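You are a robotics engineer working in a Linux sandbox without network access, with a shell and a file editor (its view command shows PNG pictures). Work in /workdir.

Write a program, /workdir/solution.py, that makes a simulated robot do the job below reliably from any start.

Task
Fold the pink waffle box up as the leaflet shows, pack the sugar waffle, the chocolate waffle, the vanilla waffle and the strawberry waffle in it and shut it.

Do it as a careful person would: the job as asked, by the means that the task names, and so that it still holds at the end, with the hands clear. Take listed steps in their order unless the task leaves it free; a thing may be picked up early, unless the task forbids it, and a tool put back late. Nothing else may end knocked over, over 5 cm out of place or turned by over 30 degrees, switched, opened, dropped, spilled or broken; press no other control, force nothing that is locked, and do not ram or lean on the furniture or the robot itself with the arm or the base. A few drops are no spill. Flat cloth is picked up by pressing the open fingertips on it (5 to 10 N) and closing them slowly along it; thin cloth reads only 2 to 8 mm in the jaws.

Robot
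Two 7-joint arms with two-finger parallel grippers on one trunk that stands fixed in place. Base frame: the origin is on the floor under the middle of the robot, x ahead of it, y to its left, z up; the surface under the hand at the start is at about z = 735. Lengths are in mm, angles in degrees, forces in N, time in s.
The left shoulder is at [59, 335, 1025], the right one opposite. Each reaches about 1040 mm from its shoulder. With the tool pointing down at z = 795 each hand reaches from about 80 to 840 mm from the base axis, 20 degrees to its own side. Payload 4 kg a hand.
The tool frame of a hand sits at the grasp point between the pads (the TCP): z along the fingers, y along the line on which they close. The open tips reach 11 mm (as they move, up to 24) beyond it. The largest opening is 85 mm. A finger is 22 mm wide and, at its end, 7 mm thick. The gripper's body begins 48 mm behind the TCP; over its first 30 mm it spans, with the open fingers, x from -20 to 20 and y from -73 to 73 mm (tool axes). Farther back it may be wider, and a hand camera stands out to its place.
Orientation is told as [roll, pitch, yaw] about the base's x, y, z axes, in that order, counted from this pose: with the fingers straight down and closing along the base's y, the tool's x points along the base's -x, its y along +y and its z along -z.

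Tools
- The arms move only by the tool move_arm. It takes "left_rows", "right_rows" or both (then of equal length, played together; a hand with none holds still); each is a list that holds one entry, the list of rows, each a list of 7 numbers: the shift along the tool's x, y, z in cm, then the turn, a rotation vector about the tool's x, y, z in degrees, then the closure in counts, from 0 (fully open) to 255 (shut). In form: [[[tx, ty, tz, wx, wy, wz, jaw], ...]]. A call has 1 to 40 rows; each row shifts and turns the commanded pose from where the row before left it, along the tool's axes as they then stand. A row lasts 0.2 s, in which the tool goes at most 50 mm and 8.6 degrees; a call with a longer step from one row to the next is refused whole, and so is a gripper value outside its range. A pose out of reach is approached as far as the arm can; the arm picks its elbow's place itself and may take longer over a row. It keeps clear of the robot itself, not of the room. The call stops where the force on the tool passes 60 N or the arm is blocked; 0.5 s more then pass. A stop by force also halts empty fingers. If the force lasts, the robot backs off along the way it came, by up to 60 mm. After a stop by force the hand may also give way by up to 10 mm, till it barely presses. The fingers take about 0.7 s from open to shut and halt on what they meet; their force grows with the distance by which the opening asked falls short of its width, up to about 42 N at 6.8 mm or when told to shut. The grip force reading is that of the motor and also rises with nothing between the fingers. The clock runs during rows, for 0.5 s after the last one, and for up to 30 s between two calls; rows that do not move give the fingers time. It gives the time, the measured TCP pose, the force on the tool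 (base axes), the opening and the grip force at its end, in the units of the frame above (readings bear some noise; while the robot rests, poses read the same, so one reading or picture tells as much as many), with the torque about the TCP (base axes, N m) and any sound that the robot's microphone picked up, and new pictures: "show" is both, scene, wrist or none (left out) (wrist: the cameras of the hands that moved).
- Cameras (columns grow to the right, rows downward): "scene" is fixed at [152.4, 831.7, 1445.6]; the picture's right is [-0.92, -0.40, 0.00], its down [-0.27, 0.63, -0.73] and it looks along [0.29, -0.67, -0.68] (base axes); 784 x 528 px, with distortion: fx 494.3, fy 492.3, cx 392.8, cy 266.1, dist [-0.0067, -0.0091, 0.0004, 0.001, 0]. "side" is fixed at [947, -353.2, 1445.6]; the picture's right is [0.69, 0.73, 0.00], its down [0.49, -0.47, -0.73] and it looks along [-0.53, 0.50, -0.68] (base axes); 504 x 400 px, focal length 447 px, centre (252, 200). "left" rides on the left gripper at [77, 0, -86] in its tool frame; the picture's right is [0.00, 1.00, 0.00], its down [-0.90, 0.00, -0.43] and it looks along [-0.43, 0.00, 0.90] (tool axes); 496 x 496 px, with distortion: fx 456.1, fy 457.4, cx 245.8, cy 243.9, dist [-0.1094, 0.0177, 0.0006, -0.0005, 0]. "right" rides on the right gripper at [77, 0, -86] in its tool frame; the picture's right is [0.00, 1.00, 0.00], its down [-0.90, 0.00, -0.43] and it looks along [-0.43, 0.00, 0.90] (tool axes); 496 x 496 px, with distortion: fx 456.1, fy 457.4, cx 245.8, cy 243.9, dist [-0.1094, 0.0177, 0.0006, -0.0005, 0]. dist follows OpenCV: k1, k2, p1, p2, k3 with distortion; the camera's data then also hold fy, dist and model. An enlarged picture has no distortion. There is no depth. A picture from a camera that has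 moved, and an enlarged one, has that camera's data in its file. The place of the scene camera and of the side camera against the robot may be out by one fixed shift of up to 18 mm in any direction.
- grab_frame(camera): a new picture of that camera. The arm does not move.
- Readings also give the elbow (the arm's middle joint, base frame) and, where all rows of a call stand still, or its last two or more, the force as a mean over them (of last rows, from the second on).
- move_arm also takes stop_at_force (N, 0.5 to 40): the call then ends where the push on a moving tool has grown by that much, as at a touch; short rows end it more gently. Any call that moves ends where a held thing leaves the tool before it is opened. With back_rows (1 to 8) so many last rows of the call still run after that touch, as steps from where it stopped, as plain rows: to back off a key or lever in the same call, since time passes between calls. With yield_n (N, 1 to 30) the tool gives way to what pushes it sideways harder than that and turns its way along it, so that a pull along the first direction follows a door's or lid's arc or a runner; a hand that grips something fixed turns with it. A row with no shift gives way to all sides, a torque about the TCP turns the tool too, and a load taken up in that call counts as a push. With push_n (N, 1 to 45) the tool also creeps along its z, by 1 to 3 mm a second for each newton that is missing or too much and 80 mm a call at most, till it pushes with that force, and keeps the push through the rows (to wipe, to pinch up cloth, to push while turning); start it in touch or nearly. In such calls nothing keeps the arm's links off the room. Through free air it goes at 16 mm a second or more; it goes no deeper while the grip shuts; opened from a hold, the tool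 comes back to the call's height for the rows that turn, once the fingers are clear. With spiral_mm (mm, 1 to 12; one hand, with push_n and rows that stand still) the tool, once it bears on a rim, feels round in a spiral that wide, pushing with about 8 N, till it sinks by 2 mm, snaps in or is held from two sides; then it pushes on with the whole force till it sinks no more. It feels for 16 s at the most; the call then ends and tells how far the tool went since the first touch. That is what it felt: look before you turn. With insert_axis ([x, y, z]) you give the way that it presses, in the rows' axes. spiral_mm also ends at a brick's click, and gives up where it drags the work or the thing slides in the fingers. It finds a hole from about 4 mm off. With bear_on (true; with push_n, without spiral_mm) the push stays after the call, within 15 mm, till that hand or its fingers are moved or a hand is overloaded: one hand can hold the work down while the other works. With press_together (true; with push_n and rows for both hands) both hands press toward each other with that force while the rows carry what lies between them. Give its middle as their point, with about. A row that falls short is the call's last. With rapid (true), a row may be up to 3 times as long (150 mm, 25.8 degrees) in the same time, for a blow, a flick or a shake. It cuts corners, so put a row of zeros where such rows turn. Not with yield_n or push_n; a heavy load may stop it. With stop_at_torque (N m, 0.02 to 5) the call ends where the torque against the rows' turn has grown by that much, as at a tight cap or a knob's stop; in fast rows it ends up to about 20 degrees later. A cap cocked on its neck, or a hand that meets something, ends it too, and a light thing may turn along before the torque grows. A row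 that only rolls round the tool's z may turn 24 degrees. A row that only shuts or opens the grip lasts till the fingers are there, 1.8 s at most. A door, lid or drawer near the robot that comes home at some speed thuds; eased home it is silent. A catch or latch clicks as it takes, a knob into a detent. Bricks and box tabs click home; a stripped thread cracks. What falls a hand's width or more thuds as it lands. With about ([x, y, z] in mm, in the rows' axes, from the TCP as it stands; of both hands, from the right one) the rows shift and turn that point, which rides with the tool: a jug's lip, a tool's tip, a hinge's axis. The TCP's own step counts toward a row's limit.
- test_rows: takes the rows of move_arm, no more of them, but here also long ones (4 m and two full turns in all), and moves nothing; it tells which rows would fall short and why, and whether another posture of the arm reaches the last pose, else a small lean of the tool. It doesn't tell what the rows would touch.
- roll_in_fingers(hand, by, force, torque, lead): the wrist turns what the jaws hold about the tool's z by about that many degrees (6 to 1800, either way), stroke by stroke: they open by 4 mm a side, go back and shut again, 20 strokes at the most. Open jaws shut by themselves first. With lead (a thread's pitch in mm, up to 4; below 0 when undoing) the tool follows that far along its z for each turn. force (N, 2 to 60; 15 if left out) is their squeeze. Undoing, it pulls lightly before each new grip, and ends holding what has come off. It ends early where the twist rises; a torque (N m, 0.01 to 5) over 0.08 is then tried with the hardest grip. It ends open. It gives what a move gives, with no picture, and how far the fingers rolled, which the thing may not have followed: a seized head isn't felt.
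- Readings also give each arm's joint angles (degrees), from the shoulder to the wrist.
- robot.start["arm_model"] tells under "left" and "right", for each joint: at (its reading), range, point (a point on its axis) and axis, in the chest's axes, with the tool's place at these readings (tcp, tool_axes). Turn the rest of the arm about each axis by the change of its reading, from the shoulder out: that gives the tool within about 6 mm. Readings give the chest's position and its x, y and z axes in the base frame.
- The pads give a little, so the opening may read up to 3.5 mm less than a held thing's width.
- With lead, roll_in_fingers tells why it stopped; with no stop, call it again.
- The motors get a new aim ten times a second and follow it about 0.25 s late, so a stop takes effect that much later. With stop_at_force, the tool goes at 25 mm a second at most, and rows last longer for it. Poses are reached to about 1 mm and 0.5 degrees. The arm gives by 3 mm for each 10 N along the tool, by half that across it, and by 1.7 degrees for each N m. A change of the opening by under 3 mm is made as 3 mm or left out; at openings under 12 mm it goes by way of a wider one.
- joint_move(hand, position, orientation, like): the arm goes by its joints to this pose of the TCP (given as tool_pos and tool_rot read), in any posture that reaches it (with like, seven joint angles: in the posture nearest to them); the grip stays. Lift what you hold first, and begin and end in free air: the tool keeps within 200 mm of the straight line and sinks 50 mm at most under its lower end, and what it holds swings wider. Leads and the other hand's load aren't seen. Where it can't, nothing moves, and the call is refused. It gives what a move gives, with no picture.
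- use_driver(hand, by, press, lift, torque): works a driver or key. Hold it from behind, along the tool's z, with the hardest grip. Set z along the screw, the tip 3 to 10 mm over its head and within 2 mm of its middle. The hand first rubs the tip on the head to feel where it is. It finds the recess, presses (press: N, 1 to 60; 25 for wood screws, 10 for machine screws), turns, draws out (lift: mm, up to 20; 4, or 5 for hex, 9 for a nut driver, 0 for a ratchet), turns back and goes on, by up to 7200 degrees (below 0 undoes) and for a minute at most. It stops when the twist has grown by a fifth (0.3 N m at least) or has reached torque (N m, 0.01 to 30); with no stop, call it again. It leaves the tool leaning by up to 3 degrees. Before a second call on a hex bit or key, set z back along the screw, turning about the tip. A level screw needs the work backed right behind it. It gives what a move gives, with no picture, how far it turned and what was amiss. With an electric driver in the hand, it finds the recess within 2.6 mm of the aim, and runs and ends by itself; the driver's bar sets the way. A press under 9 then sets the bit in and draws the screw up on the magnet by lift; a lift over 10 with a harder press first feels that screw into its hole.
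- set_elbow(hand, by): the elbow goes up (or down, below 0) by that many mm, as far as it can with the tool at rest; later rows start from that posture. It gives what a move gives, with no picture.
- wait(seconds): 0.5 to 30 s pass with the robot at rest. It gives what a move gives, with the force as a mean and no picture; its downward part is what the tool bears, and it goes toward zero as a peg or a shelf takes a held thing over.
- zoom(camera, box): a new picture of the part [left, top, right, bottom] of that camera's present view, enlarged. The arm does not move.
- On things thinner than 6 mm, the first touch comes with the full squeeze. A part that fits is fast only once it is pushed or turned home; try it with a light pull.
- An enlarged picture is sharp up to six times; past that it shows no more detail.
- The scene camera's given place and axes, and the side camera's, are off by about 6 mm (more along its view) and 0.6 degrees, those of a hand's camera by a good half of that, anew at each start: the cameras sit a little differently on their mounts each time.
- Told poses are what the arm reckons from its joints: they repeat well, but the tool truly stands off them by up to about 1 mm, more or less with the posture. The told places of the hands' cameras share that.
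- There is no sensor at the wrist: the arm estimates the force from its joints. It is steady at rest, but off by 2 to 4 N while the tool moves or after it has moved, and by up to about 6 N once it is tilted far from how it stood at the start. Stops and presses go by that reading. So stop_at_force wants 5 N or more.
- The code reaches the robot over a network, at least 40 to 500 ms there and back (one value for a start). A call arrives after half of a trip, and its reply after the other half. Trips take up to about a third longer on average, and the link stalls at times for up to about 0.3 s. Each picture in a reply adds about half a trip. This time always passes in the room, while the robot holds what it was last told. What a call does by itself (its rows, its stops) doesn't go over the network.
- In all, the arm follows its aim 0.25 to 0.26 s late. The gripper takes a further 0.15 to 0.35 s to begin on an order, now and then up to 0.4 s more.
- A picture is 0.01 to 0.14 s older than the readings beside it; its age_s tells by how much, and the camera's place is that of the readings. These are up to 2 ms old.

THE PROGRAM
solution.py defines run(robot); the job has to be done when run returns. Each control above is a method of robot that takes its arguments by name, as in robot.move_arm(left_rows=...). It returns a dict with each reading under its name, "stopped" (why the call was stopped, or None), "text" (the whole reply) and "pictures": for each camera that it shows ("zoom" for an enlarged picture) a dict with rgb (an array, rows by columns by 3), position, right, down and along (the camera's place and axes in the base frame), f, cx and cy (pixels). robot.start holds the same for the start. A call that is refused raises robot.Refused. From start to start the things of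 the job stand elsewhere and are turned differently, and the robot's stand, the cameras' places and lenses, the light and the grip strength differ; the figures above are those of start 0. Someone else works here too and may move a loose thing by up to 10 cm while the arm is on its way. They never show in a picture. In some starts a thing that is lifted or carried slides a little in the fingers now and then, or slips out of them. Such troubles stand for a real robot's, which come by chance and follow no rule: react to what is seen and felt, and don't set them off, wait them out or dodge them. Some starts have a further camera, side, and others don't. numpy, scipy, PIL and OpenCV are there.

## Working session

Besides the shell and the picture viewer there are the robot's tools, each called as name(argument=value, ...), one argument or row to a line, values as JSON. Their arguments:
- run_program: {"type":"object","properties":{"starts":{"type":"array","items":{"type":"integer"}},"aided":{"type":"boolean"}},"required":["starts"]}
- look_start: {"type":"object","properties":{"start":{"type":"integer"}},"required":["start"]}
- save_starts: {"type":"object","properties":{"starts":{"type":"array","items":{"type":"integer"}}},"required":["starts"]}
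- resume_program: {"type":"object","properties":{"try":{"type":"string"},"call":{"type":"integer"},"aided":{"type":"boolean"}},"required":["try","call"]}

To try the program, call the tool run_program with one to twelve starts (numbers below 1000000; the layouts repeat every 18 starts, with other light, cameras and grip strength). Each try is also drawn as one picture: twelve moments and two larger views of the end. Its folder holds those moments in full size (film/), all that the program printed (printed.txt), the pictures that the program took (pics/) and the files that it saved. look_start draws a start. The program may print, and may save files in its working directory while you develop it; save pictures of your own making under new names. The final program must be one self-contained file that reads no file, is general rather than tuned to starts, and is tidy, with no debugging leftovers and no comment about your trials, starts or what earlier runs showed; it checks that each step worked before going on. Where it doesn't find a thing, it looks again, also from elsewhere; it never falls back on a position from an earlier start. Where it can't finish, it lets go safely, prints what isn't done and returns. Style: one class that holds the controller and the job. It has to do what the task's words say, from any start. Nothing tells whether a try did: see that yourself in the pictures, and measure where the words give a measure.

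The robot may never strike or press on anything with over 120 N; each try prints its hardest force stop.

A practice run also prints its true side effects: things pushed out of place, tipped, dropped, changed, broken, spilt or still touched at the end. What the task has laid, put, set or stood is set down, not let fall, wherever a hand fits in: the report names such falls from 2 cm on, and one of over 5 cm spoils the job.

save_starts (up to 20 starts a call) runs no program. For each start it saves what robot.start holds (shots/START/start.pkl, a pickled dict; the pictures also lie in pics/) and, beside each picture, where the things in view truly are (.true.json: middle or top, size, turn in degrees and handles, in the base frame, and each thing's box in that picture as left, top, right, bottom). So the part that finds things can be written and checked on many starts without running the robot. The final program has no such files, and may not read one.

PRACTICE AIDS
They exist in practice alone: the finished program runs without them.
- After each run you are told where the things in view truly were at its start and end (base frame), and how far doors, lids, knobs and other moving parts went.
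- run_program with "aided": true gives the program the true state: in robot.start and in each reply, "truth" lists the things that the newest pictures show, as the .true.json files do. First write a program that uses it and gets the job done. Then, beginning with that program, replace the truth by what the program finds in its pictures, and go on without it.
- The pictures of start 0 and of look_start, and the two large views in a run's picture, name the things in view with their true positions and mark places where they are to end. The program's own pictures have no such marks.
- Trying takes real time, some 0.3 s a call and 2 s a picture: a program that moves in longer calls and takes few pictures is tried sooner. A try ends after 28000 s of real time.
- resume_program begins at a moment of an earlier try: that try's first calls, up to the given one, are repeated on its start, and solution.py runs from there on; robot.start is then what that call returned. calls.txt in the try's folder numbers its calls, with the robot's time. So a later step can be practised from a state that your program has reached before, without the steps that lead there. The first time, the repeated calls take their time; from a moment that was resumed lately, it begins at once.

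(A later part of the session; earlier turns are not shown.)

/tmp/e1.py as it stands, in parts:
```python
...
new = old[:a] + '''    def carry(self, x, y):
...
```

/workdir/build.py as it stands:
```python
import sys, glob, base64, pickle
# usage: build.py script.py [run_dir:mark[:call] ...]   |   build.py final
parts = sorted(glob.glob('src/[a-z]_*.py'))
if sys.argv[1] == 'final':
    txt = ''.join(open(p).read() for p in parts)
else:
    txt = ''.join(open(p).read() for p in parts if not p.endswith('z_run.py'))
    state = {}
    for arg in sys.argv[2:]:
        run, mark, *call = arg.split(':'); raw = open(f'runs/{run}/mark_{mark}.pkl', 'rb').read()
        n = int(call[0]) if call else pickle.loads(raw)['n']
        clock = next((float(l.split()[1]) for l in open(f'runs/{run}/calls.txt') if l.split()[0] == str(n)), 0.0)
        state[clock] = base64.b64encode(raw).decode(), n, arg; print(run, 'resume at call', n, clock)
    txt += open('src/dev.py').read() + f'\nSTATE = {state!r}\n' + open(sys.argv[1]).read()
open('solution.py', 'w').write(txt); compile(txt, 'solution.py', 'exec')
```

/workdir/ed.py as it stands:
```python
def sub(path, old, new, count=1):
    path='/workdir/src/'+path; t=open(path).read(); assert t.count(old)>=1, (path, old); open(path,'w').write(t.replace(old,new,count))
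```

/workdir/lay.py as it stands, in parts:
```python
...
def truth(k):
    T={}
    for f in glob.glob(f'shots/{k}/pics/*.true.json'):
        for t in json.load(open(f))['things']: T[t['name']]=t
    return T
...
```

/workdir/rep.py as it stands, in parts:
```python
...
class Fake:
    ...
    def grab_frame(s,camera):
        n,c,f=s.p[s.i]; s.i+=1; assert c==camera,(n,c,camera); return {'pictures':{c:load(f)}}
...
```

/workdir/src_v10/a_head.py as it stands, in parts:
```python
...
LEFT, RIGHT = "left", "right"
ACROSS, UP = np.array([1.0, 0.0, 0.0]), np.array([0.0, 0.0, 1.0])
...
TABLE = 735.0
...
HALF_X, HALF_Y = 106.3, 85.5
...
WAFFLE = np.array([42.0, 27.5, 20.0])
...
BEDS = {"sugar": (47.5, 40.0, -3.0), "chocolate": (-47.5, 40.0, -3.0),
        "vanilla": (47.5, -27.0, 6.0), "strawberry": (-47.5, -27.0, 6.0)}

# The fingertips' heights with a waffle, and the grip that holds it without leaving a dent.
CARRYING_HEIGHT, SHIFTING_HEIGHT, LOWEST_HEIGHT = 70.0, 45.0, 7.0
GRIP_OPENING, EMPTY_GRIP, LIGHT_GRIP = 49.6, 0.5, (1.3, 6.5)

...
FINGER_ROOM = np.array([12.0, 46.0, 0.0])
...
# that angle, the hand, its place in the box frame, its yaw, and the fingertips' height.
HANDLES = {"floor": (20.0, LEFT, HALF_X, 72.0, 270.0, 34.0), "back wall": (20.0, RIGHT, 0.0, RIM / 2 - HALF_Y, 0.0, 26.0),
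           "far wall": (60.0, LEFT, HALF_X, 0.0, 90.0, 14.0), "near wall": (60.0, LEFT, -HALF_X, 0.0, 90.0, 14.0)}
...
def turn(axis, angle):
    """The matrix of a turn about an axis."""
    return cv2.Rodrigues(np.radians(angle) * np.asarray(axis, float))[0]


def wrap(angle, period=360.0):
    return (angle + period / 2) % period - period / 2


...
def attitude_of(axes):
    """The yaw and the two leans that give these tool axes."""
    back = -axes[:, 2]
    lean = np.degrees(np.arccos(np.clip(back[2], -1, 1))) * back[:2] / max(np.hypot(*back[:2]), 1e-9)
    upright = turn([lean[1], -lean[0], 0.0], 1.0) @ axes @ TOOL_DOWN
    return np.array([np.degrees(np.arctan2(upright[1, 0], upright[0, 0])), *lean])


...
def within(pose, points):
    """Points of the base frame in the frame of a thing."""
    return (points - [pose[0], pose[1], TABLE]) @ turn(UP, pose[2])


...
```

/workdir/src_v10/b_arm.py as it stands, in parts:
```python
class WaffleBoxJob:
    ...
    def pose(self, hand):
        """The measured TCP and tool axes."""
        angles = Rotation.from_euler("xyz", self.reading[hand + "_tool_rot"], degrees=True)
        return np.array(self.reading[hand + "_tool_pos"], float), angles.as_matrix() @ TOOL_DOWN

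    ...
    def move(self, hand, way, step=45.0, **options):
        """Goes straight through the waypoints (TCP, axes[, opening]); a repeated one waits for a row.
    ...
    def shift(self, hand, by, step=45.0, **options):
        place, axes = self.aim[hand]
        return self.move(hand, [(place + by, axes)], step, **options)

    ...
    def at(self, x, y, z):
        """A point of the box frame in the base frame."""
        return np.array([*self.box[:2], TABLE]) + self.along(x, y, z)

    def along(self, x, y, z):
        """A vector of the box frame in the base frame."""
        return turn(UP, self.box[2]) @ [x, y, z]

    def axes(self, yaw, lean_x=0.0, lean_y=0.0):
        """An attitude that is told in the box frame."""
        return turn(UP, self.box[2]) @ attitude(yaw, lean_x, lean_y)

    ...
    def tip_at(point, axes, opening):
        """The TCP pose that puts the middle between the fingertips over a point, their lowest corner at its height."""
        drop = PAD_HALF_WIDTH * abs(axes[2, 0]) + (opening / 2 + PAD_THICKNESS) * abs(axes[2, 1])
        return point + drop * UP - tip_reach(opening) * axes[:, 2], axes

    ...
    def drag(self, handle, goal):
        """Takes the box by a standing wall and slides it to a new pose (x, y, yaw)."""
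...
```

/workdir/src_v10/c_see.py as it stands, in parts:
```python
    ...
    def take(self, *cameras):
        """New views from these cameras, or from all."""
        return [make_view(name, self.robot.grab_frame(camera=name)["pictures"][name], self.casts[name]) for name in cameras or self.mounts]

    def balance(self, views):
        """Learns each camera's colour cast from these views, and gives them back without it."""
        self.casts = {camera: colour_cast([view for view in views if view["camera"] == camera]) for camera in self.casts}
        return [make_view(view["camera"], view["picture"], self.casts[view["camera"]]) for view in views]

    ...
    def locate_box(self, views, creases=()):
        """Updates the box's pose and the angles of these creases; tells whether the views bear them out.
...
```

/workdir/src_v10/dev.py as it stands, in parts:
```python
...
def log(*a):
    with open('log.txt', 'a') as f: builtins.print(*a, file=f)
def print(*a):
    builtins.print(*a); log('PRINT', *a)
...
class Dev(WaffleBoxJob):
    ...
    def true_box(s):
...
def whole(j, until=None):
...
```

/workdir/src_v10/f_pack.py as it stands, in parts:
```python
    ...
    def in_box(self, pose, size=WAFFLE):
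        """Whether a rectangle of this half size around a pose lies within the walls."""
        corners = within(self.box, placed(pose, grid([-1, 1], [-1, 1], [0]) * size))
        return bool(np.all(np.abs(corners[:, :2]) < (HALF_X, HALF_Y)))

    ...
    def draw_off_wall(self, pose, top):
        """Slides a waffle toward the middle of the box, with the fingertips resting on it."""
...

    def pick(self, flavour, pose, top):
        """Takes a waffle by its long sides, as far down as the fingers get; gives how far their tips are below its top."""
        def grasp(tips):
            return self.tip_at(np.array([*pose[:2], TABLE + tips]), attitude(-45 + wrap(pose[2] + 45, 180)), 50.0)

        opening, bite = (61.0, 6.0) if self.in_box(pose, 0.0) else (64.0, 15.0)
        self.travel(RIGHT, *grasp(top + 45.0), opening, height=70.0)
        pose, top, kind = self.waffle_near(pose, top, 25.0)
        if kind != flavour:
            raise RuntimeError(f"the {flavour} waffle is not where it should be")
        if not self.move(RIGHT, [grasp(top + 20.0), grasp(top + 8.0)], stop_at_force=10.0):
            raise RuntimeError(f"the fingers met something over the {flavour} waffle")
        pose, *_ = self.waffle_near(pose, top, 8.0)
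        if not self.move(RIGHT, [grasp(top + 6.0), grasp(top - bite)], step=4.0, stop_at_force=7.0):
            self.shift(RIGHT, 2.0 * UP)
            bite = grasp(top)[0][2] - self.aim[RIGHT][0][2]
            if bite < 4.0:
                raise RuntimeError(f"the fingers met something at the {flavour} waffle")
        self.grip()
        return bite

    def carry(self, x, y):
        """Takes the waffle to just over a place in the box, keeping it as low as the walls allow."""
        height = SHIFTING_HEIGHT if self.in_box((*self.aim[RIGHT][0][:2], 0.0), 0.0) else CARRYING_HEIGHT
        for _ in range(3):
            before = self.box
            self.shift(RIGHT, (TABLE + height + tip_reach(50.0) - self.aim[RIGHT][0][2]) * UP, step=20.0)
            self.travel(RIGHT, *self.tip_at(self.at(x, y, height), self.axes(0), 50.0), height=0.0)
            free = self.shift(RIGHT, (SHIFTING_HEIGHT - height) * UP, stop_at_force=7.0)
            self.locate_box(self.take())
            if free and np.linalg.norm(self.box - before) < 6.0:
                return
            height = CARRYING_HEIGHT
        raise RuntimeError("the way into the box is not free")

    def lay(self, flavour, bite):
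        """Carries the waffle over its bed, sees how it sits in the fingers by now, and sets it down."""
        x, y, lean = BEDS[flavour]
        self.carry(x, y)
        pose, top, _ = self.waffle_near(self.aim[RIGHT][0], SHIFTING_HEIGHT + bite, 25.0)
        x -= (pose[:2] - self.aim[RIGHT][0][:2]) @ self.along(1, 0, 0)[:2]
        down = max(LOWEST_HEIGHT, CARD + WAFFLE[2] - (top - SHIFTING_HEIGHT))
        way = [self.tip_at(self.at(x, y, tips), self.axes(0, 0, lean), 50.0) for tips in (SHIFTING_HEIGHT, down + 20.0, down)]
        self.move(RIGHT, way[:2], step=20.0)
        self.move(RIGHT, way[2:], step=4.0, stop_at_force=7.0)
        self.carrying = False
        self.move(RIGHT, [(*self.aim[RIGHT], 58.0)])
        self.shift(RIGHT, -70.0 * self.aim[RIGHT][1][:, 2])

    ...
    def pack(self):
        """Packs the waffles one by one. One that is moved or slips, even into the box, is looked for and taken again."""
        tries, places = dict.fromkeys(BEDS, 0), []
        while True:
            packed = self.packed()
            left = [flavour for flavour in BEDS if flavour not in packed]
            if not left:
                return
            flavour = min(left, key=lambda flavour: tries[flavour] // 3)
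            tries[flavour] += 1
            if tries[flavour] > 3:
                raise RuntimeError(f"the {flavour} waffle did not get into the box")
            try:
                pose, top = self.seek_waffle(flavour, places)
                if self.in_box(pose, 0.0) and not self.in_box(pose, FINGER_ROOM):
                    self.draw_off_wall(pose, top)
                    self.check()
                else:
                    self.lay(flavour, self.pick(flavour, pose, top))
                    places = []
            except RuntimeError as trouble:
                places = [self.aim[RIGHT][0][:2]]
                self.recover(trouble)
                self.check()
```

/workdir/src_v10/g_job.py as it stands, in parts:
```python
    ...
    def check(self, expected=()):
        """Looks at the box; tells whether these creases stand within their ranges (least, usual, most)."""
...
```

```bash
cd /workdir && python3 - <<'E'
from PIL import Image, ImageDraw
L=[('104_start6014',n) for n in (407,441,443,445,447,465)]+[('105_start6027',n) for n in (357,385,387,391)]+[('105_start6029',n) for n in (424,453)]
S=Image.new('RGB',(1200,900))
for i,(r,n) in enumerate(L):
    im=Image.open(f'runs/{r}/pics/{n:03d}_right.png').convert('RGB').resize((300,300)); ImageDraw.Draw(im).text((4,4),f'{r} {n}',fill=(255,255,0)); S.paste(im,(300*(i%4),300*(i//4)))
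S.save('/tmp/slips.png')
E
```

```text
(no output)
```

View /tmp/slips.png

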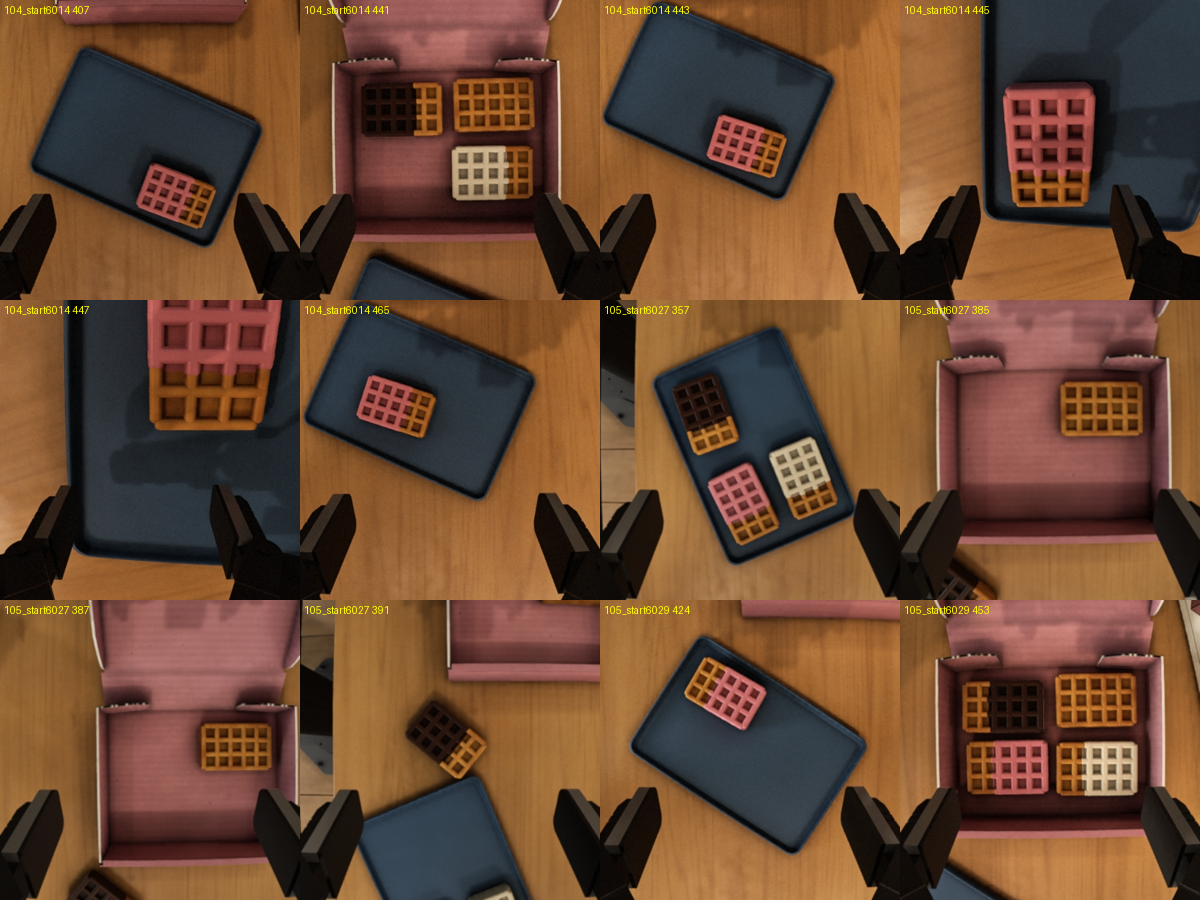

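```bash
cd /workdir && grep -n "tries\[" src_v6/f_pack.py src_v9/f_pack.py src/f_pack.py; grep -h "Trying again\|Looking again" runs/*/printed.txt | sort | uniq -c | sort -rn; grep -l "the box is not where" runs/*/printed.txt; ls -d runs/*/mark_setting_upright.pkl | tail -30; grep -n "CARRYING_HEIGHT\|SHIFTING_HEIGHT" src/*.py; cat exp.py
```

```text
src_v6/f_pack.py:122:            flavour = min(left, key=lambda flavour: tries[flavour] // 3)
src_v6/f_pack.py:123:            tries[flavour] += 1
src_v6/f_pack.py:124:            if tries[flavour] > 3:
src_v9/f_pack.py:122:            flavour = min(left, key=lambda flavour: tries[flavour] // 3)
src_v9/f_pack.py:123:            tries[flavour] += 1
src_v9/f_pack.py:124:            if tries[flavour] > 3:
src/f_pack.py:122:            flavour = min(left, key=lambda flavour: tries[flavour] // 3)
src/f_pack.py:123:            tries[flavour] += 1
src/f_pack.py:124:            if tries[flavour] > 3:
     73 Trying again: the chocolate waffle is not where it should be.
     33 Trying again: the right hand did not get to its place.
     21 Trying again: a waffle has slipped out of the fingers.
     19 Trying again: the waffle is not where it should be.
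     15 Trying again: the fingers met something at the strawberry waffle.
     14 Trying again: the fingers met something at the vanilla waffle.
     12 Trying again: the sugar waffle is not in the fingers.
     11 Trying again: the right hand does not hold the box down.
      9 Trying again: the fingers met something at the sugar waffle.
      8 Trying again: the fingers met something at the front wall.
      8 Trying again: the box is not where it was.
      7 Trying again: the chocolate waffle did not get into the box.
      6 Trying again: the sugar waffle did not get into the box.
      4 Trying again: the strawberry waffle is not to be found.
      3 Trying again: the inner wall's tabs have not clicked home.
      2 Trying again: the vanilla waffle did not get into the box.
      2 Trying again: the strawberry waffle has slipped.
      2 Trying again: the strawberry waffle did not get into the box.
      2 Trying again: the chocolate waffle is not to be found.
      1 Trying again: the vanilla waffle has slipped.
      1 Trying again: the left hand did not get to its place.
      1 Trying again: the fingers met something at the chocolate waffle.
      1 Trying again: the fingers get no hold of the waffle.
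runs/037_start110/printed.txt
runs/037_start115/printed.txt
runs/052_start1016/printed.txt
runs/056_start2020/mark_setting_upright.pkl
runs/056_start2021/mark_setting_upright.pkl
runs/056_start2022/mark_setting_upright.pkl
runs/056_start2023/mark_setting_upright.pkl
runs/056_start2024/mark_setting_upright.pkl
runs/060_start2025/mark_setting_upright.pkl
runs/060_start2026/mark_setting_upright.pkl
runs/060_start2027/mark_setting_upright.pkl
runs/060_start2028/mark_setting_upright.pkl
runs/060_start2029/mark_setting_upright.pkl
runs/060_start2030/mark_setting_upright.pkl
runs/060_start2031/mark_setting_upright.pkl
runs/060_start2032/mark_setting_upright.pkl
runs/060_start2033/mark_setting_upright.pkl
runs/079_start3017/mark_setting_upright.pkl
runs/079_start4014/mark_setting_upright.pkl
runs/079_start4015/mark_setting_upright.pkl
runs/079_start4033/mark_setting_upright.pkl
runs/079_start4043/mark_setting_upright.pkl
runs/079_start4067/mark_setting_upright.pkl
runs/079_start4074/mark_setting_upright.pkl
runs/079_start4096/mark_setting_upright.pkl
runs/079_start4099/mark_setting_upright.pkl
runs/079_start4104/mark_setting_upright.pkl
runs/079_start4113/mark_setting_upright.pkl
runs/080_start4001/mark_setting_upright.pkl
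runs/080_start4034/mark_setting_upright.pkl
runs/080_start4063/mark_setting_upright.pkl
runs/080_start4072/mark_setting_upright.pkl
runs/080_start4086/mark_setting_upright.pkl
src/a_head.py:92:CARRYING_HEIGHT, SHIFTING_HEIGHT, LOWEST_HEIGHT = 70.0, 45.0, 7.0
src/f_pack.py:82:        height = SHIFTING_HEIGHT if self.in_box((*self.aim[RIGHT][0][:2], 0.0), 0.0) else CARRYING_HEIGHT
src/f_pack.py:87:            free = self.shift(RIGHT, (SHIFTING_HEIGHT - height) * UP, stop_at_force=7.0)
src/f_pack.py:91:            height = CARRYING_HEIGHT
src/f_pack.py:98:        pose, top, _ = self.waffle_near(self.aim[RIGHT][0], SHIFTING_HEIGHT + bite, 25.0)
src/f_pack.py:100:        down = max(LOWEST_HEIGHT, CARD + WAFFLE[2] - (top - SHIFTING_HEIGHT))
src/f_pack.py:101:        way = [self.tip_at(self.at(x, y, tips), self.axes(0, 0, lean), 50.0) for tips in (SHIFTING_HEIGHT, down + 20.0, down)]
def script(j): whole(j, 'front wall')
```

```bash
cd /workdir && python3 - <<'E'
from ed import sub
import re
s=open('src/f_pack.py').read()
a=s.index("    def carry(self, x, y):"); b=s.index("    def lay(self, flavour, bite):")
s=s[:a]+'''    def carry(self, x, y):
        """Takes the waffle to just over a place in the box; it is kept low, and rises only to get over a wall."""
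        self.locate_box(self.take())
        for _ in range(3):
            before, place = self.box, self.aim[RIGHT][0]
            if within(self.box, place)[1] < -HALF_Y - WAFFLE[1]:
                stops = OVER_THE_FRONT
            else:
                stops = [] if self.in_box((*place[:2], self.box[2]), 25.0) else [(y, CROSSING_HEIGHT)]
            way = [self.tip_at(self.at(x, *stop), self.axes(0), 50.0) for stop in stops + [(y, CARRYING_HEIGHT)]]
            self.shift(RIGHT, (way[0][0][2] - place[2]) * UP, step=20.0)
            free = self.move(RIGHT, way)
            self.locate_box(self.take())
            if free and np.linalg.norm(self.box - before) < 6.0:
                return
        raise RuntimeError("the way into the box is not free")

'''+s[b:].replace("SHIFTING_HEIGHT","CARRYING_HEIGHT")
open('src/f_pack.py','w').write(s)
sub('a_head.py', """# The fingertips' heights with a waffle, and the grip that holds it without leaving a dent.
CARRYING_HEIGHT, SHIFTING_HEIGHT, LOWEST_HEIGHT = 70.0, 45.0, 7.0
""", """# The fingertips' heights with a waffle, their way over the front wall (y, height), and the grip that leaves no dent.
CROSSING_HEIGHT, CARRYING_HEIGHT, LOWEST_HEIGHT = 69.0, 45.0, 7.0
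OVER_THE_FRONT = [(-150.0, CARRYING_HEIGHT), (-129.0, CROSSING_HEIGHT), (-40.0, CROSSING_HEIGHT), (-27.0, CARRYING_HEIGHT)]
""")
E
cat > exp_c.py <<'E'
def script(j):
    j.pinched = True
    c = j.carry
    def carry(x, y):
        log('CARRY from', within(j.box, j.aim[RIGHT][0])); c(x, y)
    j.carry = carry
    j.mark = lambda n: None
    whole(j, 'packing')
E
for d in runs/079_* runs/080_*; do echo $d $(grep -h "MARK setting" $d/log.txt) $(grep -h "STEP packing" $d/log.txt) $(grep -c "PRINT Trying" $d/log.txt); done
```

```text
runs/079_start3017 @@ MARK setting upright call 312 clock 672.4 STEP packing box [487.6 48.1 -0.3] margin [45.3] 0
runs/079_start4014 @@ MARK setting upright call 308 clock 687.6 STEP packing box [485.9 98. -0.3] margin [20.5] 0
runs/079_start4015 @@ MARK setting upright call 307 clock 550.1 STEP packing box [490.5 48.7 0.6] margin [21.5] 0
runs/079_start4033 @@ MARK setting upright call 338 clock 613.2 STEP packing box [488.6 51. -0. ] margin [22.9] 0
runs/079_start4034 1
runs/079_start4043 @@ MARK setting upright call 307 clock 573.3 STEP packing box [487. 49.6 0.3] margin [42.7] 0
runs/079_start4067 @@ MARK setting upright call 309 clock 589.6 STEP packing box [491.3 4. 12.3] margin [12.9] 0
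runs/079_start4074 @@ MARK setting upright call 308 clock 567.6 STEP packing box [476.7 120.9 -2.5] margin [15.8] 0
runs/079_start4096 @@ MARK setting upright call 309 clock 653.6 STEP packing box [478.4 131.3 -2.7] margin [11.4] 0
runs/079_start4099 @@ MARK setting upright call 307 clock 579.0 STEP packing box [479.4 122.5 -3. ] margin [14.8] 1
runs/079_start4104 @@ MARK setting upright call 309 clock 538.8 STEP packing box [476.9 107.5 -3.1] margin [25.5] 1
runs/079_start4113 @@ MARK setting upright call 339 clock 623.9 STEP packing box [484. 89.9 -2. ] margin [22.1] 0
runs/080_start4001 @@ MARK setting upright call 310 clock 612.2 STEP packing box [488.7 82.7 0. ] margin [24.] 1
runs/080_start4010 4
runs/080_start4034 @@ MARK setting upright call 307 clock 536.4 STEP packing box [487.8 73.1 0.3] margin [20.4] 1
runs/080_start4063 @@ MARK setting upright call 311 clock 644.9 STEP packing box [483.2 123. -2.5] margin [12.8] 0
runs/080_start4072 @@ MARK setting upright call 307 clock 608.4 STEP packing box [445.1 -56.4 0.5] margin [24.1] 0
runs/080_start4086 @@ MARK setting upright call 308 clock 571.7 STEP packing box [484.8 97. -0.2] margin [19.3] 0
```

```bash
cd /workdir && cat > exp_c2.py <<'E'
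def script(j):
    j.pinched = True
    c = j.carry; hs = [69.0, 64.0, 61.0, 58.0, 69.0, 69.0, 69.0, 69.0]
    def state(tag):
        for cam in ('side', 'right'): j.robot.grab_frame(camera=cam)
        T = j.robot.truth; p, ax = j.pose(RIGHT)
        w = min((T[f + ' waffle'] for f in BEDS), key=lambda t: np.linalg.norm(np.array(t['centre']) - p))
        log(tag, 'true box', j.true_box(), 'waffle in tool', (np.array(w['centre']) - p) @ ax, 'yaw', wrap(w['yaw'] - attitude_of(ax)[0], 180), w.get('size'), 'hand', within(j.box, p))
    def carry(x, y):
        h = hs.pop(0); OVER_THE_FRONT[1:3] = [(-129.0, h), (-40.0, h)]
        state(f'CARRY {h} before'); c(x, y); state('CARRY after')
    j.carry = carry
    j.mark = lambda n: None
    whole(j, 'packing')
E
python3 build.py exp_c2.py 079_start4096:setting_upright
```

```text
079_start4096 resume at call 309 655.8
```

resume_program(
  try="079_start4096",
  call=309,
  aided=true,
)

```text
start 4096: the program ran to its end; ended at 659 s after 2 calls; force stops 0; side effects: none; picture: runs/106_start4096/film.png
truly, at the start (base frame, mm): pink waffle box middle [434.0, 232.0, 736.0], turned 28.0 degrees; sugar waffle middle [489.0, -58.0, 749.0], turned 106.0 degrees; pink waffle box inside top [433.0, 234.0, 737.0], turned 28.0 degrees; chocolate waffle middle [416.0, -76.0, 749.0], turned 101.0 degrees; vanilla waffle middle [516.0, -168.0, 749.0], turned 103.0 degrees; strawberry waffle middle [443.0, -186.0, 749.0], turned 107.0 degrees; waffle tray middle [466.0, -122.0, 741.0], turned 14.0 degrees; pink waffle box right side middle [549.0, 295.0, 736.0], turned to 0.0 degrees (shut 90.0, open 0.0); pink waffle box right back ear middle [497.0, 391.0, 736.0], turned to 0.0 degrees (shut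 90.0, open 0.0); pink waffle box right front ear middle [602.0, 196.0, 736.0], turned to -0.0 degrees (shut 90.0, open 0.0); pink waffle box back wall middle [382.0, 329.0, 736.0], turned to -0.0 degrees (shut 90.0, open 0.0); pink waffle box front wall middle [486.0, 136.0, 736.0], turned to -0.0 degrees (shut 90.0, open 0.0); pink waffle box inner wall middle [512.0, 88.0, 736.0], turned to -0.0 degrees (shut 90.0, open 0.0); waffle box leaflet middle [782.0, 196.0, 868.0], turned -92.0 degrees; pink waffle box wall top middle [499.0, 112.0, 736.0], turned to -0.0 degrees (shut 90.0, open 0.0); pink waffle box right lid wing middle [437.0, 483.0, 736.0], turned to 0.0 degrees (shut 90.0, open 0.0)
truly, at the end (base frame, mm): pink waffle box middle [479.0, 130.0, 736.0], turned -3.0 degrees; sugar waffle middle [489.0, -58.0, 749.0], turned 106.0 degrees; pink waffle box inside top [479.0, 132.0, 737.0], turned -3.0 degrees; chocolate waffle middle [416.0, -76.0, 749.0], turned 101.0 degrees; vanilla waffle middle [516.0, -168.0, 749.0], turned 103.0 degrees; strawberry waffle middle [443.0, -186.0, 749.0], turned 107.0 degrees; pink waffle box lid flap middle [490.0, 385.0, 880.0], turned to 59.9 degrees (shut 90.0, open 0.0); pink waffle box wall top middle [475.0, 48.0, 785.0], turned to 83.4 degrees (shut 90.0, open 0.0); pink waffle box inner wall middle [475.0, 51.0, 762.0], turned to 95.7 degrees (shut 90.0, open 0.0); pink waffle box front wall middle [475.0, 45.0, 761.0], turned to 89.4 degrees (shut 90.0, open 0.0); pink waffle box lid middle [488.0, 321.0, 813.0], turned to -0.8 degrees (shut 90.0, open 0.0); pink waffle box right front ear middle [552.0, 44.0, 760.0], turned to 89.6 degrees (shut 90.0, open 0.0); pink waffle box left lid wing middle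 [386.0, 317.0, 830.0], turned to 92.7 degrees (shut 90.0, open 0.0); pink waffle box right lid wing middle [589.0, 308.0, 830.0], turned to 90.6 degrees (shut 90.0, open 0.0); pink waffle box right side middle [585.0, 126.0, 761.0], turned to 90.0 degrees (shut 90.0, open 0.0); pink waffle box left side middle [372.0, 135.0, 761.0], turned to 88.9 degrees (shut 90.0, open 0.0)
truly, parts that move: pink waffle box right side turns from 90 (shut) to 0 (open) degrees: 0 at the start, 0 to 139 on the way, 90 at the end; pink waffle box right back ear turns from 90 (shut) to 0 (open) degrees: 0 at the start, -6.7 to 148.7 on the way, 86.2 at the end; pink waffle box right front ear turns from 90 (shut) to 0 (open) degrees: -0 at the start, -6.7 to 145.4 on the way, 89.6 at the end; pink waffle box back wall turns from 90 (shut) to 0 (open) degrees: -0 at the start, -0.3 to 91 on the way, 36.6 at the end; pink waffle box front wall turns from 90 (shut) to 0 (open) degrees: -0 at the start, -0 to 90.5 on the way, 89.4 at the end; pink waffle box inner wall turns from 90 (shut) to 0 (open) degrees: -0 at the start, -0 to 108.3 on the way, 95.7 at the end; pink waffle box wall top turns from 90 (shut) to 0 (open) degrees: -0 at the start, -0 to 99.3 on the way, 83.4 at the end; pink waffle box right lid wing turns from 90 (shut) to 0 (open) degrees: 0 at the start, 0 to 153.1 on the way, 90.6 at the end
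Traceback (most recent call last):
  File "solution.py", line 1441, in run
    script(j)
    ~~~~~~^^^
  File "solution.py", line 1469, in script
    whole(j, 'packing')
    ~~~~~^^^^^^^^^^^^^^
  File "solution.py", line 1451, in whole
    j.now = step[0]; j.fold(*step); j.done.append(step[0]); j.mark(step[0])
                     ~~~~~~^^^^^^^
  File "solution.py", line 1288, in fold
    action()
    ~~~~~~^^
  File "solution.py", line 1131, in pack
    packed = self.packed()
  File "solution.py", line 1123, in packed
    view, flat = self.look_down(self.at(0, 0, 0)), CARD + WAFFLE[2]
                 ~~~~~~~~~~~~~~^^^^^^^^^^^^^^^^^^
  File "solution.py", line 1018, in look_down
    return self.take(RIGHT)[0]
           ~~~~~~~~~^^^^^^^
  File "solution.py", line 1392, in take
    views = super().take(*cams); s.shots += 1
  File "solution.py", line 607, in take
    return [make_view(name, self.robot.grab_frame(camera=name)["pictures"][name], self.casts[name]) for name in cameras or self.mounts]
                                                                                  ~~~~~~~~~~^^^^^^
KeyError: 'right'
```

```bash
cd /workdir && grep -h "CARRY\|^== \|PRINT\|STOP\|HEARD" runs/106_*/log.txt | cut -c1-220; sed -n '/CARRY 69.0 before/,/CARRY after/p' runs/106_*/log.txt | cut -c1-200
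```

```text
PRINT Traceback (most recent call last):
```

```bash
cd /workdir && for f in exp_c.py exp_c2.py; do sed -i 's/    j.pinched = True/    j.pinched = True\n    if RIGHT not in j.casts: j.casts = {c: np.zeros(2) for c in j.mounts}; j.balance(j.take())/' $f; done; python3 build.py exp_c2.py 079_start4096:setting_upright
```

```text
079_start4096 resume at call 309 655.8
```

resume_program(
  try="079_start4096",
  call=309,
  aided=true,
)

```text
start 4096: the program ran to its end; ended at 840 s after 136 calls; force stops 0; side effects: none; picture: runs/107_start4096/film.png
truly, at the start (base frame, mm): pink waffle box middle [434.0, 232.0, 736.0], turned 28.0 degrees; sugar waffle middle [489.0, -58.0, 749.0], turned 106.0 degrees; pink waffle box inside top [433.0, 234.0, 737.0], turned 28.0 degrees; chocolate waffle middle [416.0, -76.0, 749.0], turned 101.0 degrees; vanilla waffle middle [516.0, -168.0, 749.0], turned 103.0 degrees; strawberry waffle middle [443.0, -186.0, 749.0], turned 107.0 degrees; waffle tray middle [466.0, -122.0, 741.0], turned 14.0 degrees; pink waffle box right side middle [549.0, 295.0, 736.0], turned to 0.0 degrees (shut 90.0, open 0.0); pink waffle box right back ear middle [497.0, 391.0, 736.0], turned to 0.0 degrees (shut 90.0, open 0.0); pink waffle box right front ear middle [602.0, 196.0, 736.0], turned to -0.0 degrees (shut 90.0, open 0.0); pink waffle box back wall middle [382.0, 329.0, 736.0], turned to -0.0 degrees (shut 90.0, open 0.0); pink waffle box front wall middle [486.0, 136.0, 736.0], turned to -0.0 degrees (shut 90.0, open 0.0); pink waffle box inner wall middle [512.0, 88.0, 736.0], turned to -0.0 degrees (shut 90.0, open 0.0); waffle box leaflet middle [782.0, 196.0, 868.0], turned -92.0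 degrees; pink waffle box wall top middle [499.0, 112.0, 736.0], turned to -0.0 degrees (shut 90.0, open 0.0); pink waffle box right lid wing middle [437.0, 483.0, 736.0], turned to 0.0 degrees (shut 90.0, open 0.0)
truly, at the end (base frame, mm): pink waffle box middle [479.0, 130.0, 736.0], turned -3.0 degrees; sugar waffle middle [528.0, 172.0, 747.0], turned 178.0 degrees; pink waffle box inside top [479.0, 132.0, 737.0], turned -3.0 degrees; chocolate waffle middle [434.0, 176.0, 747.0], turned 178.0 degrees; vanilla waffle middle [524.0, 101.0, 747.0], turned 177.0 degrees; strawberry waffle middle [429.0, 105.0, 747.0], turned 177.0 degrees; pink waffle box lid flap middle [490.0, 385.0, 880.0], turned to 59.9 degrees (shut 90.0, open 0.0); pink waffle box lid middle [488.0, 321.0, 813.0], turned to -0.8 degrees (shut 90.0, open 0.0); pink waffle box wall top middle [475.0, 48.0, 785.0], turned to 83.4 degrees (shut 90.0, open 0.0); pink waffle box left lid wing middle [386.0, 317.0, 830.0], turned to 92.7 degrees (shut 90.0, open 0.0); pink waffle box right lid wing middle [589.0, 308.0, 830.0], turned to 90.6 degrees (shut 90.0, open 0.0); pink waffle box front wall middle [475.0, 45.0, 761.0], turned to 89.4 degrees (shut 90.0, open 0.0); pink waffle box inner wall middle [475.0, 51.0, 762.0], turned to 95.7 degrees (shut 90.0, open 0.0); pink waffle box left side middle [372.0, 135.0, 761.0], turned to 88.9 degrees (shut 90.0, open 0.0); pink waffle box right side middle [585.0, 126.0, 761.0], turned to 90.0 degrees (shut 90.0, open 0.0); pink waffle box back wall middle [484.0, 236.0, 751.0], turned to 36.6 degrees (shut 90.0, open 0.0)
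truly, parts that move: pink waffle box right side turns from 90 (shut) to 0 (open) degrees: 0 at the start, 0 to 90 on the way, 90 at the end; pink waffle box right back ear turns from 90 (shut) to 0 (open) degrees: 0 at the start, 0 to 86.2 on the way, 86.2 at the end; pink waffle box right front ear turns from 90 (shut) to 0 (open) degrees: -0 at the start, -0 to -0 on the way, -0 at the end; pink waffle box back wall turns from 90 (shut) to 0 (open) degrees: -0 at the start, -0 to 36.6 on the way, 36.6 at the end; pink waffle box front wall turns from 90 (shut) to 0 (open) degrees: -0 at the start, -0 to 89.4 on the way, 89.4 at the end; pink waffle box inner wall turns from 90 (shut) to 0 (open) degrees: -0 at the start, -0 to 95.7 on the way, 95.7 at the end; pink waffle box wall top turns from 90 (shut) to 0 (open) degrees: -0 at the start, -0 to 83.4 on the way, 83.4 at the end; pink waffle box right lid wing turns from 90 (shut) to 0 (open) degrees: 0 at the start, 0 to 90.6 on the way, 90.6 at the end
```

```bash
cd /workdir && grep -h "CARRY\|^== \|PRINT\|STOP\|HEARD" runs/107_*/log.txt | cut -c1-220; sed -n '/CARRY 69.0 before/,/CARRY after/p' runs/107_*/log.txt | cut -c1-200
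```

```text
CARRY 69.0 before true box [478.9 130.4  -2.5] waffle in tool [ 1.5 -0.1 15.1] yaw -0.5 [84.0, 55.0, 20.0] hand [  20.1 -189.1   29.1]
== #331 packing ok=True box [477.9 130.5  -3. ] err [-1.   0.2 -0.5] len 2635 wood [3 0 0 0] rim=92/83.4 iwa=90/95.7 cpu0.6
== #337 packing ok=True box [477.6 130.8  -3. ] err [-1.4  0.3 -0.4] len 2420 wood [ 4 10  1  1] fbe=80/86.2 rim=92/83.4 iwa=90/95.7 cpu0.6
CARRY after true box [479.  130.5  -2.6] waffle in tool [ 0.3 -0.3 14.7] yaw 0.39982546685325815 [84.0, 55.0, 20.0] hand [47.8 40.1 64.7]
CARRY 64.0 before true box [478.9 130.4  -2.5] waffle in tool [ 1.4  0.  15. ] yaw -0.1000872665068755 [84.0, 55.0, 20.0] hand [ -51.2 -211.2   29. ]
== #362 packing ok=True box [478.3 130.3  -2.8] err [-0.6 -0.1 -0.3] len 2435 wood [3 0 0 1] rim=92/83.4 iwa=90/95.7 cpu0.6
== #368 packing ok=True box [479.3 131.3  -2.5] err [0.3 1.  0.2] len 2075 wood [2 0 0 0] fbe=80/86.2 rim=92/83.4 iwa=90/95.7 cpu0.6
CARRY after true box [479.  130.3  -2.7] waffle in tool [ 2.  -0.9 14. ] yaw 0.29965093344071647 [84.0, 55.0, 20.0] hand [-49.   39.4  64. ]
CARRY 61.0 before true box [479.  130.3  -2.7] waffle in tool [ 1.1  0.4 14.7] yaw 0.19999999999998863 [84.0, 55.0, 20.0] hand [  49.5 -298.6   28.7]
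== #393 packing ok=True box [478.3 130.8  -2.9] err [-0.7  0.5 -0.1] len 3100 wood [2 0 0 0] rim=92/83.4 iwa=90/95.7 cpu0.6
== #399 packing ok=True box [477.7 130.8  -3. ] err [-1.3  0.4 -0.5] len 2560 wood [ 5 11  0  0] fbe=80/86.2 rim=92/83.4 iwa=90/95.7 cpu0.6
CARRY after true box [479.  130.4  -2.6] waffle in tool [ 1.1 -0.1 14.4] yaw 0.20008726650689823 [84.0, 55.0, 20.0] hand [ 47.9 -27.3  64.4]
CARRY 58.0 before true box [479.  130.3  -2.7] waffle in tool [ 1.8  0.8 14.8] yaw 0.39999999999997726 [84.0, 55.0, 20.0] hand [ -19.1 -320.2   28.8]
== #424 packing ok=True box [478.  130.9  -2.9] err [-1.   0.6 -0.2] len 3195 wood [1 0 0 2] rim=92/83.4 iwa=90/95.7 cpu0.6
== #430 packing ok=True box [479.  131.3  -2.6] err [ 0.   0.9 -0. ] len 2275 wood [3 0 0 0] fbe=80/86.2 rim=92/83.4 iwa=90/95.7 cpu0.6
CARRY after true box [479.  130.4  -2.6] waffle in tool [ 0.2  0.  19. ] yaw 0.19999999999998863 [84.0, 55.0, 20.0] hand [-49.6 -27.6  65. ]
== #445 packing ok=True box [478.6 131.4  -2.7] err [-0.4  1.  -0.1] len 3550 wood [1 2 0 1] rim=92/83.4 iwa=90/95.7 cpu0.6
CARRY 69.0 before true box [478.9 130.4  -2.5] waffle in tool [ 1.5 -0.1 15.1] yaw -0.5 [84.0, 55.0, 20.0] hand [  20.1 -189.1   29.1]
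== #331 packing ok=True box [477.9 130.5  -3. ] err [-1.   0.2 -0.5] len 2635 wood [3 0 0 0] rim=92/83.4 iwa=90/95.7 cpu0.6
#332 684s r tip [  21.3 -188.7   44.1] lag [0.2 0.6 0.9] att [-72   0   0] F [ 0.7  0.6 -1.2] w49.6 g3.2 q [ 17  46 -24  92  23  47  54] gap465 
#333 688s r tip [47.4 40.3 44.3] lag [ 0.1 -0.3  0.7] att [0 0 0] F [ 0.1 -0.1 -0.4] w49.6 g3.2 q [ 36  70 -39  40  37  78 116] gap240 
== #337 packing ok=True box [477.6 130.8  -3. ] err [-1.4  0.3 -0.4] len 2420 wood [ 4 10  1  1] fbe=80/86.2 rim=92/83.4 iwa=90/95.7 cpu0.6
CARRY after true box [479.  130.5  -2.6] waffle in tool [ 0.3 -0.3 14.7] yaw 0.39982546685325815 [84.0, 55.0, 20.0] hand [47.8 40.1 64.7]
```

```bash
cd /workdir && cat > exp_c3.py <<'E'
def script(j):
    j.pinched = True
    if RIGHT not in j.casts: j.casts = {c: np.zeros(2) for c in j.mounts}; j.balance(j.take())
    plan = dict(PLAN); m = j.move; lay = j.lay; now = [None]
    def lay2(fl, bite): now[0] = fl; lay(fl, bite)
    def move(hand, way, *a, **k):
        if j.carrying and len(way) == 5 and now[0] in plan:
            i = plan.pop(now[0]); way = list(way); log('RELEASE', now[0], i)
            if i < 1:
                p0, a0 = j.aim[RIGHT]; r = Rotation.from_matrix(a0.T @ way[0][1]).as_rotvec(degrees=True)
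                way = [(p0 + i * (way[0][0] - p0), a0 @ turn(r * i, 1.0)), (*way[0], 66.0)] + way[1:]
            else: way[i] = (*way[i], 66.0)
        return m(hand, way, *a, **k)
    j.move = move; j.lay = lay2
    rec = j.recover
    def recover(t):
        rec(t); j.robot.grab_frame(camera='side'); j.robot.grab_frame(camera='right')
        log('WAFFLES', {f: (within(j.box, np.array(j.robot.truth[f + ' waffle']['centre'])), j.robot.truth[f + ' waffle'].get('size')) for f in BEDS if f == now[0]})
    j.recover = recover
    j.mark = lambda n: None
    j.now = 'packing'; j.pack(); print('packed')
PLAN = {'sugar': 3, 'chocolate': 0.6, 'vanilla': 0.85, 'strawberry': 1}
E
python3 build.py exp_c3.py 079_start4096:setting_upright
```

```text
079_start4096 resume at call 309 655.8
```

resume_program(
  try="079_start4096",
  call=309,
  aided=true,
)

```text
start 4096: the program ran to its end; ended at 1079 s after 290 calls; force stops 0; side effects: strawberry waffle was let fall 4 cm into its place; picture: runs/108_start4096/film.png
truly, at the start (base frame, mm): pink waffle box middle [434.0, 232.0, 736.0], turned 28.0 degrees; sugar waffle middle [489.0, -58.0, 749.0], turned 106.0 degrees; pink waffle box inside top [433.0, 234.0, 737.0], turned 28.0 degrees; chocolate waffle middle [416.0, -76.0, 749.0], turned 101.0 degrees; vanilla waffle middle [516.0, -168.0, 749.0], turned 103.0 degrees; strawberry waffle middle [443.0, -186.0, 749.0], turned 107.0 degrees; waffle tray middle [466.0, -122.0, 741.0], turned 14.0 degrees; pink waffle box right side middle [549.0, 295.0, 736.0], turned to 0.0 degrees (shut 90.0, open 0.0); pink waffle box right back ear middle [497.0, 391.0, 736.0], turned to 0.0 degrees (shut 90.0, open 0.0); pink waffle box right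 front ear middle [602.0, 196.0, 736.0], turned to -0.0 degrees (shut 90.0, open 0.0); pink waffle box back wall middle [382.0, 329.0, 736.0], turned to -0.0 degrees (shut 90.0, open 0.0); pink waffle box front wall middle [486.0, 136.0, 736.0], turned to -0.0 degrees (shut 90.0, open 0.0); pink waffle box inner wall middle [512.0, 88.0, 736.0], turned to -0.0 degrees (shut 90.0, open 0.0); waffle box leaflet middle [782.0, 196.0, 868.0], turned -92.0 degrees; pink waffle box wall top middle [499.0, 112.0, 736.0], turned to -0.0 degrees (shut 90.0, open 0.0); pink waffle box right lid wing middle [437.0, 483.0, 736.0], turned to 0.0 degrees (shut 90.0, open 0.0)
truly, at the end (base frame, mm): pink waffle box middle [479.0, 133.0, 736.0], turned -3.0 degrees; sugar waffle middle [528.0, 172.0, 747.0], turned 177.0 degrees; pink waffle box inside top [479.0, 134.0, 737.0], turned -3.0 degrees; chocolate waffle middle [431.0, 175.0, 747.0], turned 177.0 degrees; vanilla waffle middle [528.0, 102.0, 747.0], turned 177.0 degrees; strawberry waffle middle [425.0, 19.0, 752.0], turned 177.0 degrees; pink waffle box lid flap middle [492.0, 387.0, 880.0], turned to 59.9 degrees (shut 90.0, open 0.0); pink waffle box wall top middle [475.0, 50.0, 785.0], turned to 83.4 degrees (shut 90.0, open 0.0); pink waffle box inner wall middle [475.0, 53.0, 762.0], turned to 95.6 degrees (shut 90.0, open 0.0); pink waffle box front wall middle [475.0, 47.0, 761.0], turned to 89.4 degrees (shut 90.0, open 0.0); pink waffle box lid middle [489.0, 323.0, 813.0], turned to -0.8 degrees (shut 90.0, open 0.0); pink waffle box left lid wing middle [387.0, 320.0, 830.0], turned to 92.7 degrees (shut 90.0, open 0.0); pink waffle box right lid wing middle [590.0, 309.0, 830.0], turned to 90.6 degrees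 (shut 90.0, open 0.0); pink waffle box right side middle [585.0, 127.0, 761.0], turned to 90.0 degrees (shut 90.0, open 0.0); pink waffle box left side middle [372.0, 138.0, 761.0], turned to 88.9 degrees (shut 90.0, open 0.0); pink waffle box right back ear middle [563.0, 213.0, 760.0], turned to 86.2 degrees (shut 90.0, open 0.0)
truly, parts that move: pink waffle box right side turns from 90 (shut) to 0 (open) degrees: 0 at the start, 0 to 90 on the way, 90 at the end; pink waffle box right back ear turns from 90 (shut) to 0 (open) degrees: 0 at the start, 0 to 86.2 on the way, 86.2 at the end; pink waffle box right front ear turns from 90 (shut) to 0 (open) degrees: -0 at the start, -0 to 89.6 on the way, 89.6 at the end; pink waffle box back wall turns from 90 (shut) to 0 (open) degrees: -0 at the start, -0 to 36.6 on the way, 36.6 at the end; pink waffle box front wall turns from 90 (shut) to 0 (open) degrees: -0 at the start, -0 to 89.5 on the way, 89.4 at the end; pink waffle box inner wall turns from 90 (shut) to 0 (open) degrees: -0 at the start, -0 to 95.7 on the way, 95.6 at the end; pink waffle box wall top turns from 90 (shut) to 0 (open) degrees: -0 at the start, -0 to 83.4 on the way, 83.4 at the end; pink waffle box right lid wing turns from 90 (shut) to 0 (open) degrees: 0 at the start, 0 to 90.6 on the way, 90.6 at the end
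Trying again: a waffle has slipped out of the fingers.
Trying again: a waffle has slipped out of the fingers.
Trying again: a waffle has slipped out of the fingers.
Trying again: the waffle is not where it should be.
Trying again: a waffle has slipped out of the fingers.
Trying again: the fingers met something over the strawberry waffle.
Trying again: the fingers met something over the strawberry waffle.
TROUBLE the strawberry waffle did not get into the box
```

```bash
cd /workdir && grep -h "RELEASE\|WAFFLES\|PRINT\|STOP\|HEARD" runs/108_*/log.txt | cut -c1-220
```

```text
RELEASE sugar 3
PRINT Trying again: a waffle has slipped out of the fingers.
WAFFLES {'sugar': (array([ 47.4, -25. ,  12. ]), [84.0, 55.0, 20.0])}
RELEASE chocolate 0.6
PRINT Trying again: a waffle has slipped out of the fingers.
WAFFLES {'chocolate': (array([ -46.6, -171.1,   19. ]), [84.0, 55.0, 20.0])}
RELEASE vanilla 0.85
PRINT Trying again: a waffle has slipped out of the fingers.
WAFFLES {'vanilla': (array([  40.2, -166.3,   20. ]), [84.0, 55.0, 20.0])}
PRINT Trying again: the waffle is not where it should be.
WAFFLES {'vanilla': (array([ 51.7, -27.1,  12. ]), [84.0, 55.0, 20.0])}
RELEASE strawberry 1
PRINT Trying again: a waffle has slipped out of the fingers.
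WAFFLES {'strawberry': (array([ -47.1, -114.8,   17. ]), [84.0, 55.0, 20.0])}
PRINT Trying again: the fingers met something over the strawberry waffle.
WAFFLES {'strawberry': (array([ -47.8, -116.9,   17. ]), [84.0, 55.0, 20.0])}
PRINT Trying again: the fingers met something over the strawberry waffle.
WAFFLES {'strawberry': (array([ -48.1, -116.9,   17. ]), [84.0, 55.0, 20.0])}
PRINT TROUBLE the strawberry waffle did not get into the box
```

```bash
cd /workdir && python3 - <<'E'
from ed import sub
sub('f_pack.py', """                if self.in_box(pose, 0.0) and not self.in_box(pose, FINGER_ROOM):
                    self.draw_off_wall(pose, top)
                    self.check()
""", """                if self.free_from_wall(pose, top):
                    self.check()
""")
sub('f_pack.py', """    def pick(self, flavour, pose, top):
""", """    def free_from_wall(self, pose, top):
        \"\"\"Makes room for the fingers between a waffle and the box's wall; tells whether that was needed.\"\"\"
        x, y, _ = within(self.box, np.array([*pose[:2], TABLE]))
        if self.in_box(pose, 0.0) and not self.in_box(pose, FINGER_ROOM):
            self.draw_off_wall(pose, top)
        elif abs(x) < HALF_X + WAFFLE[0] and -52.0 < y + HALF_Y < 0.0:
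            self.drag(HANDLES["back wall"][1:], self.box + self.along(0, y + HALF_Y + 75.0, 0))
        else:
            return False
        return True

    def pick(self, flavour, pose, top):
""")
sub('a_head.py', "RIM / 2 - HALF_Y, 0.0, 26.0)", "RIM / 2 - HALF_Y, 0.0, 33.0)")
sub('a_head.py', """# The fingertips' heights with a waffle, their way over the front wall (y, height), and the grip that leaves no dent.
CROSSING_HEIGHT, CARRYING_HEIGHT, LOWEST_HEIGHT = 69.0, 45.0, 7.0
OVER_THE_FRONT = [(-150.0, CARRYING_HEIGHT), (-129.0, CROSSING_HEIGHT), (-40.0, CROSSING_HEIGHT), (-27.0, CARRYING_HEIGHT)]
""", """# The fingertips' heights with a waffle, that of its top as it crosses a wall, and the grip that leaves no dent.
CARRYING_HEIGHT, LOWEST_HEIGHT, CROSSING_TOP = 45.0, 7.0, 84.0
""")
sub('f_pack.py', "def carry(self, x, y):", "def carry(self, x, y, bite):")
sub('f_pack.py', "self.carry(x, y)", "self.carry(x, y, bite)")
sub('f_pack.py', """        self.locate_box(self.take())
        for _ in range(3):
            before, place""", """        low, high = CARRYING_HEIGHT, CROSSING_TOP - bite
        self.locate_box(self.take())
        for _ in range(3):
            before, place""")
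sub('f_pack.py', "stops = OVER_THE_FRONT", "stops = [(-150.0, low), (-129.0, high), (-40.0, high), (-27.0, low)]")
sub('f_pack.py', "else [(y, CROSSING_HEIGHT)]", "else [(y, high)]")
sub('f_pack.py', "stops + [(y, CARRYING_HEIGHT)]]", "stops + [(y, low)]]")
s=open('exp_c3.py').read()
s=s.replace("            else: way[i] = (*way[i], 66.0)","            elif i == 2.5: way[2:3] = [((way[1][0] + way[2][0]) / 2, way[2][1]), (*way[2], 66.0)]\n            else: way[i] = (*way[i], 66.0)")
s=s[:s.index("PLAN = {'")]+"PLAN = {'sugar': 2.5, 'chocolate': 1, 'vanilla': 2, 'strawberry': 2}\n"
open('exp_c3.py','w').write(s)
E
python3 build.py exp_c3.py 079_start4096:setting_upright
```

```text
079_start4096 resume at call 309 655.8
```

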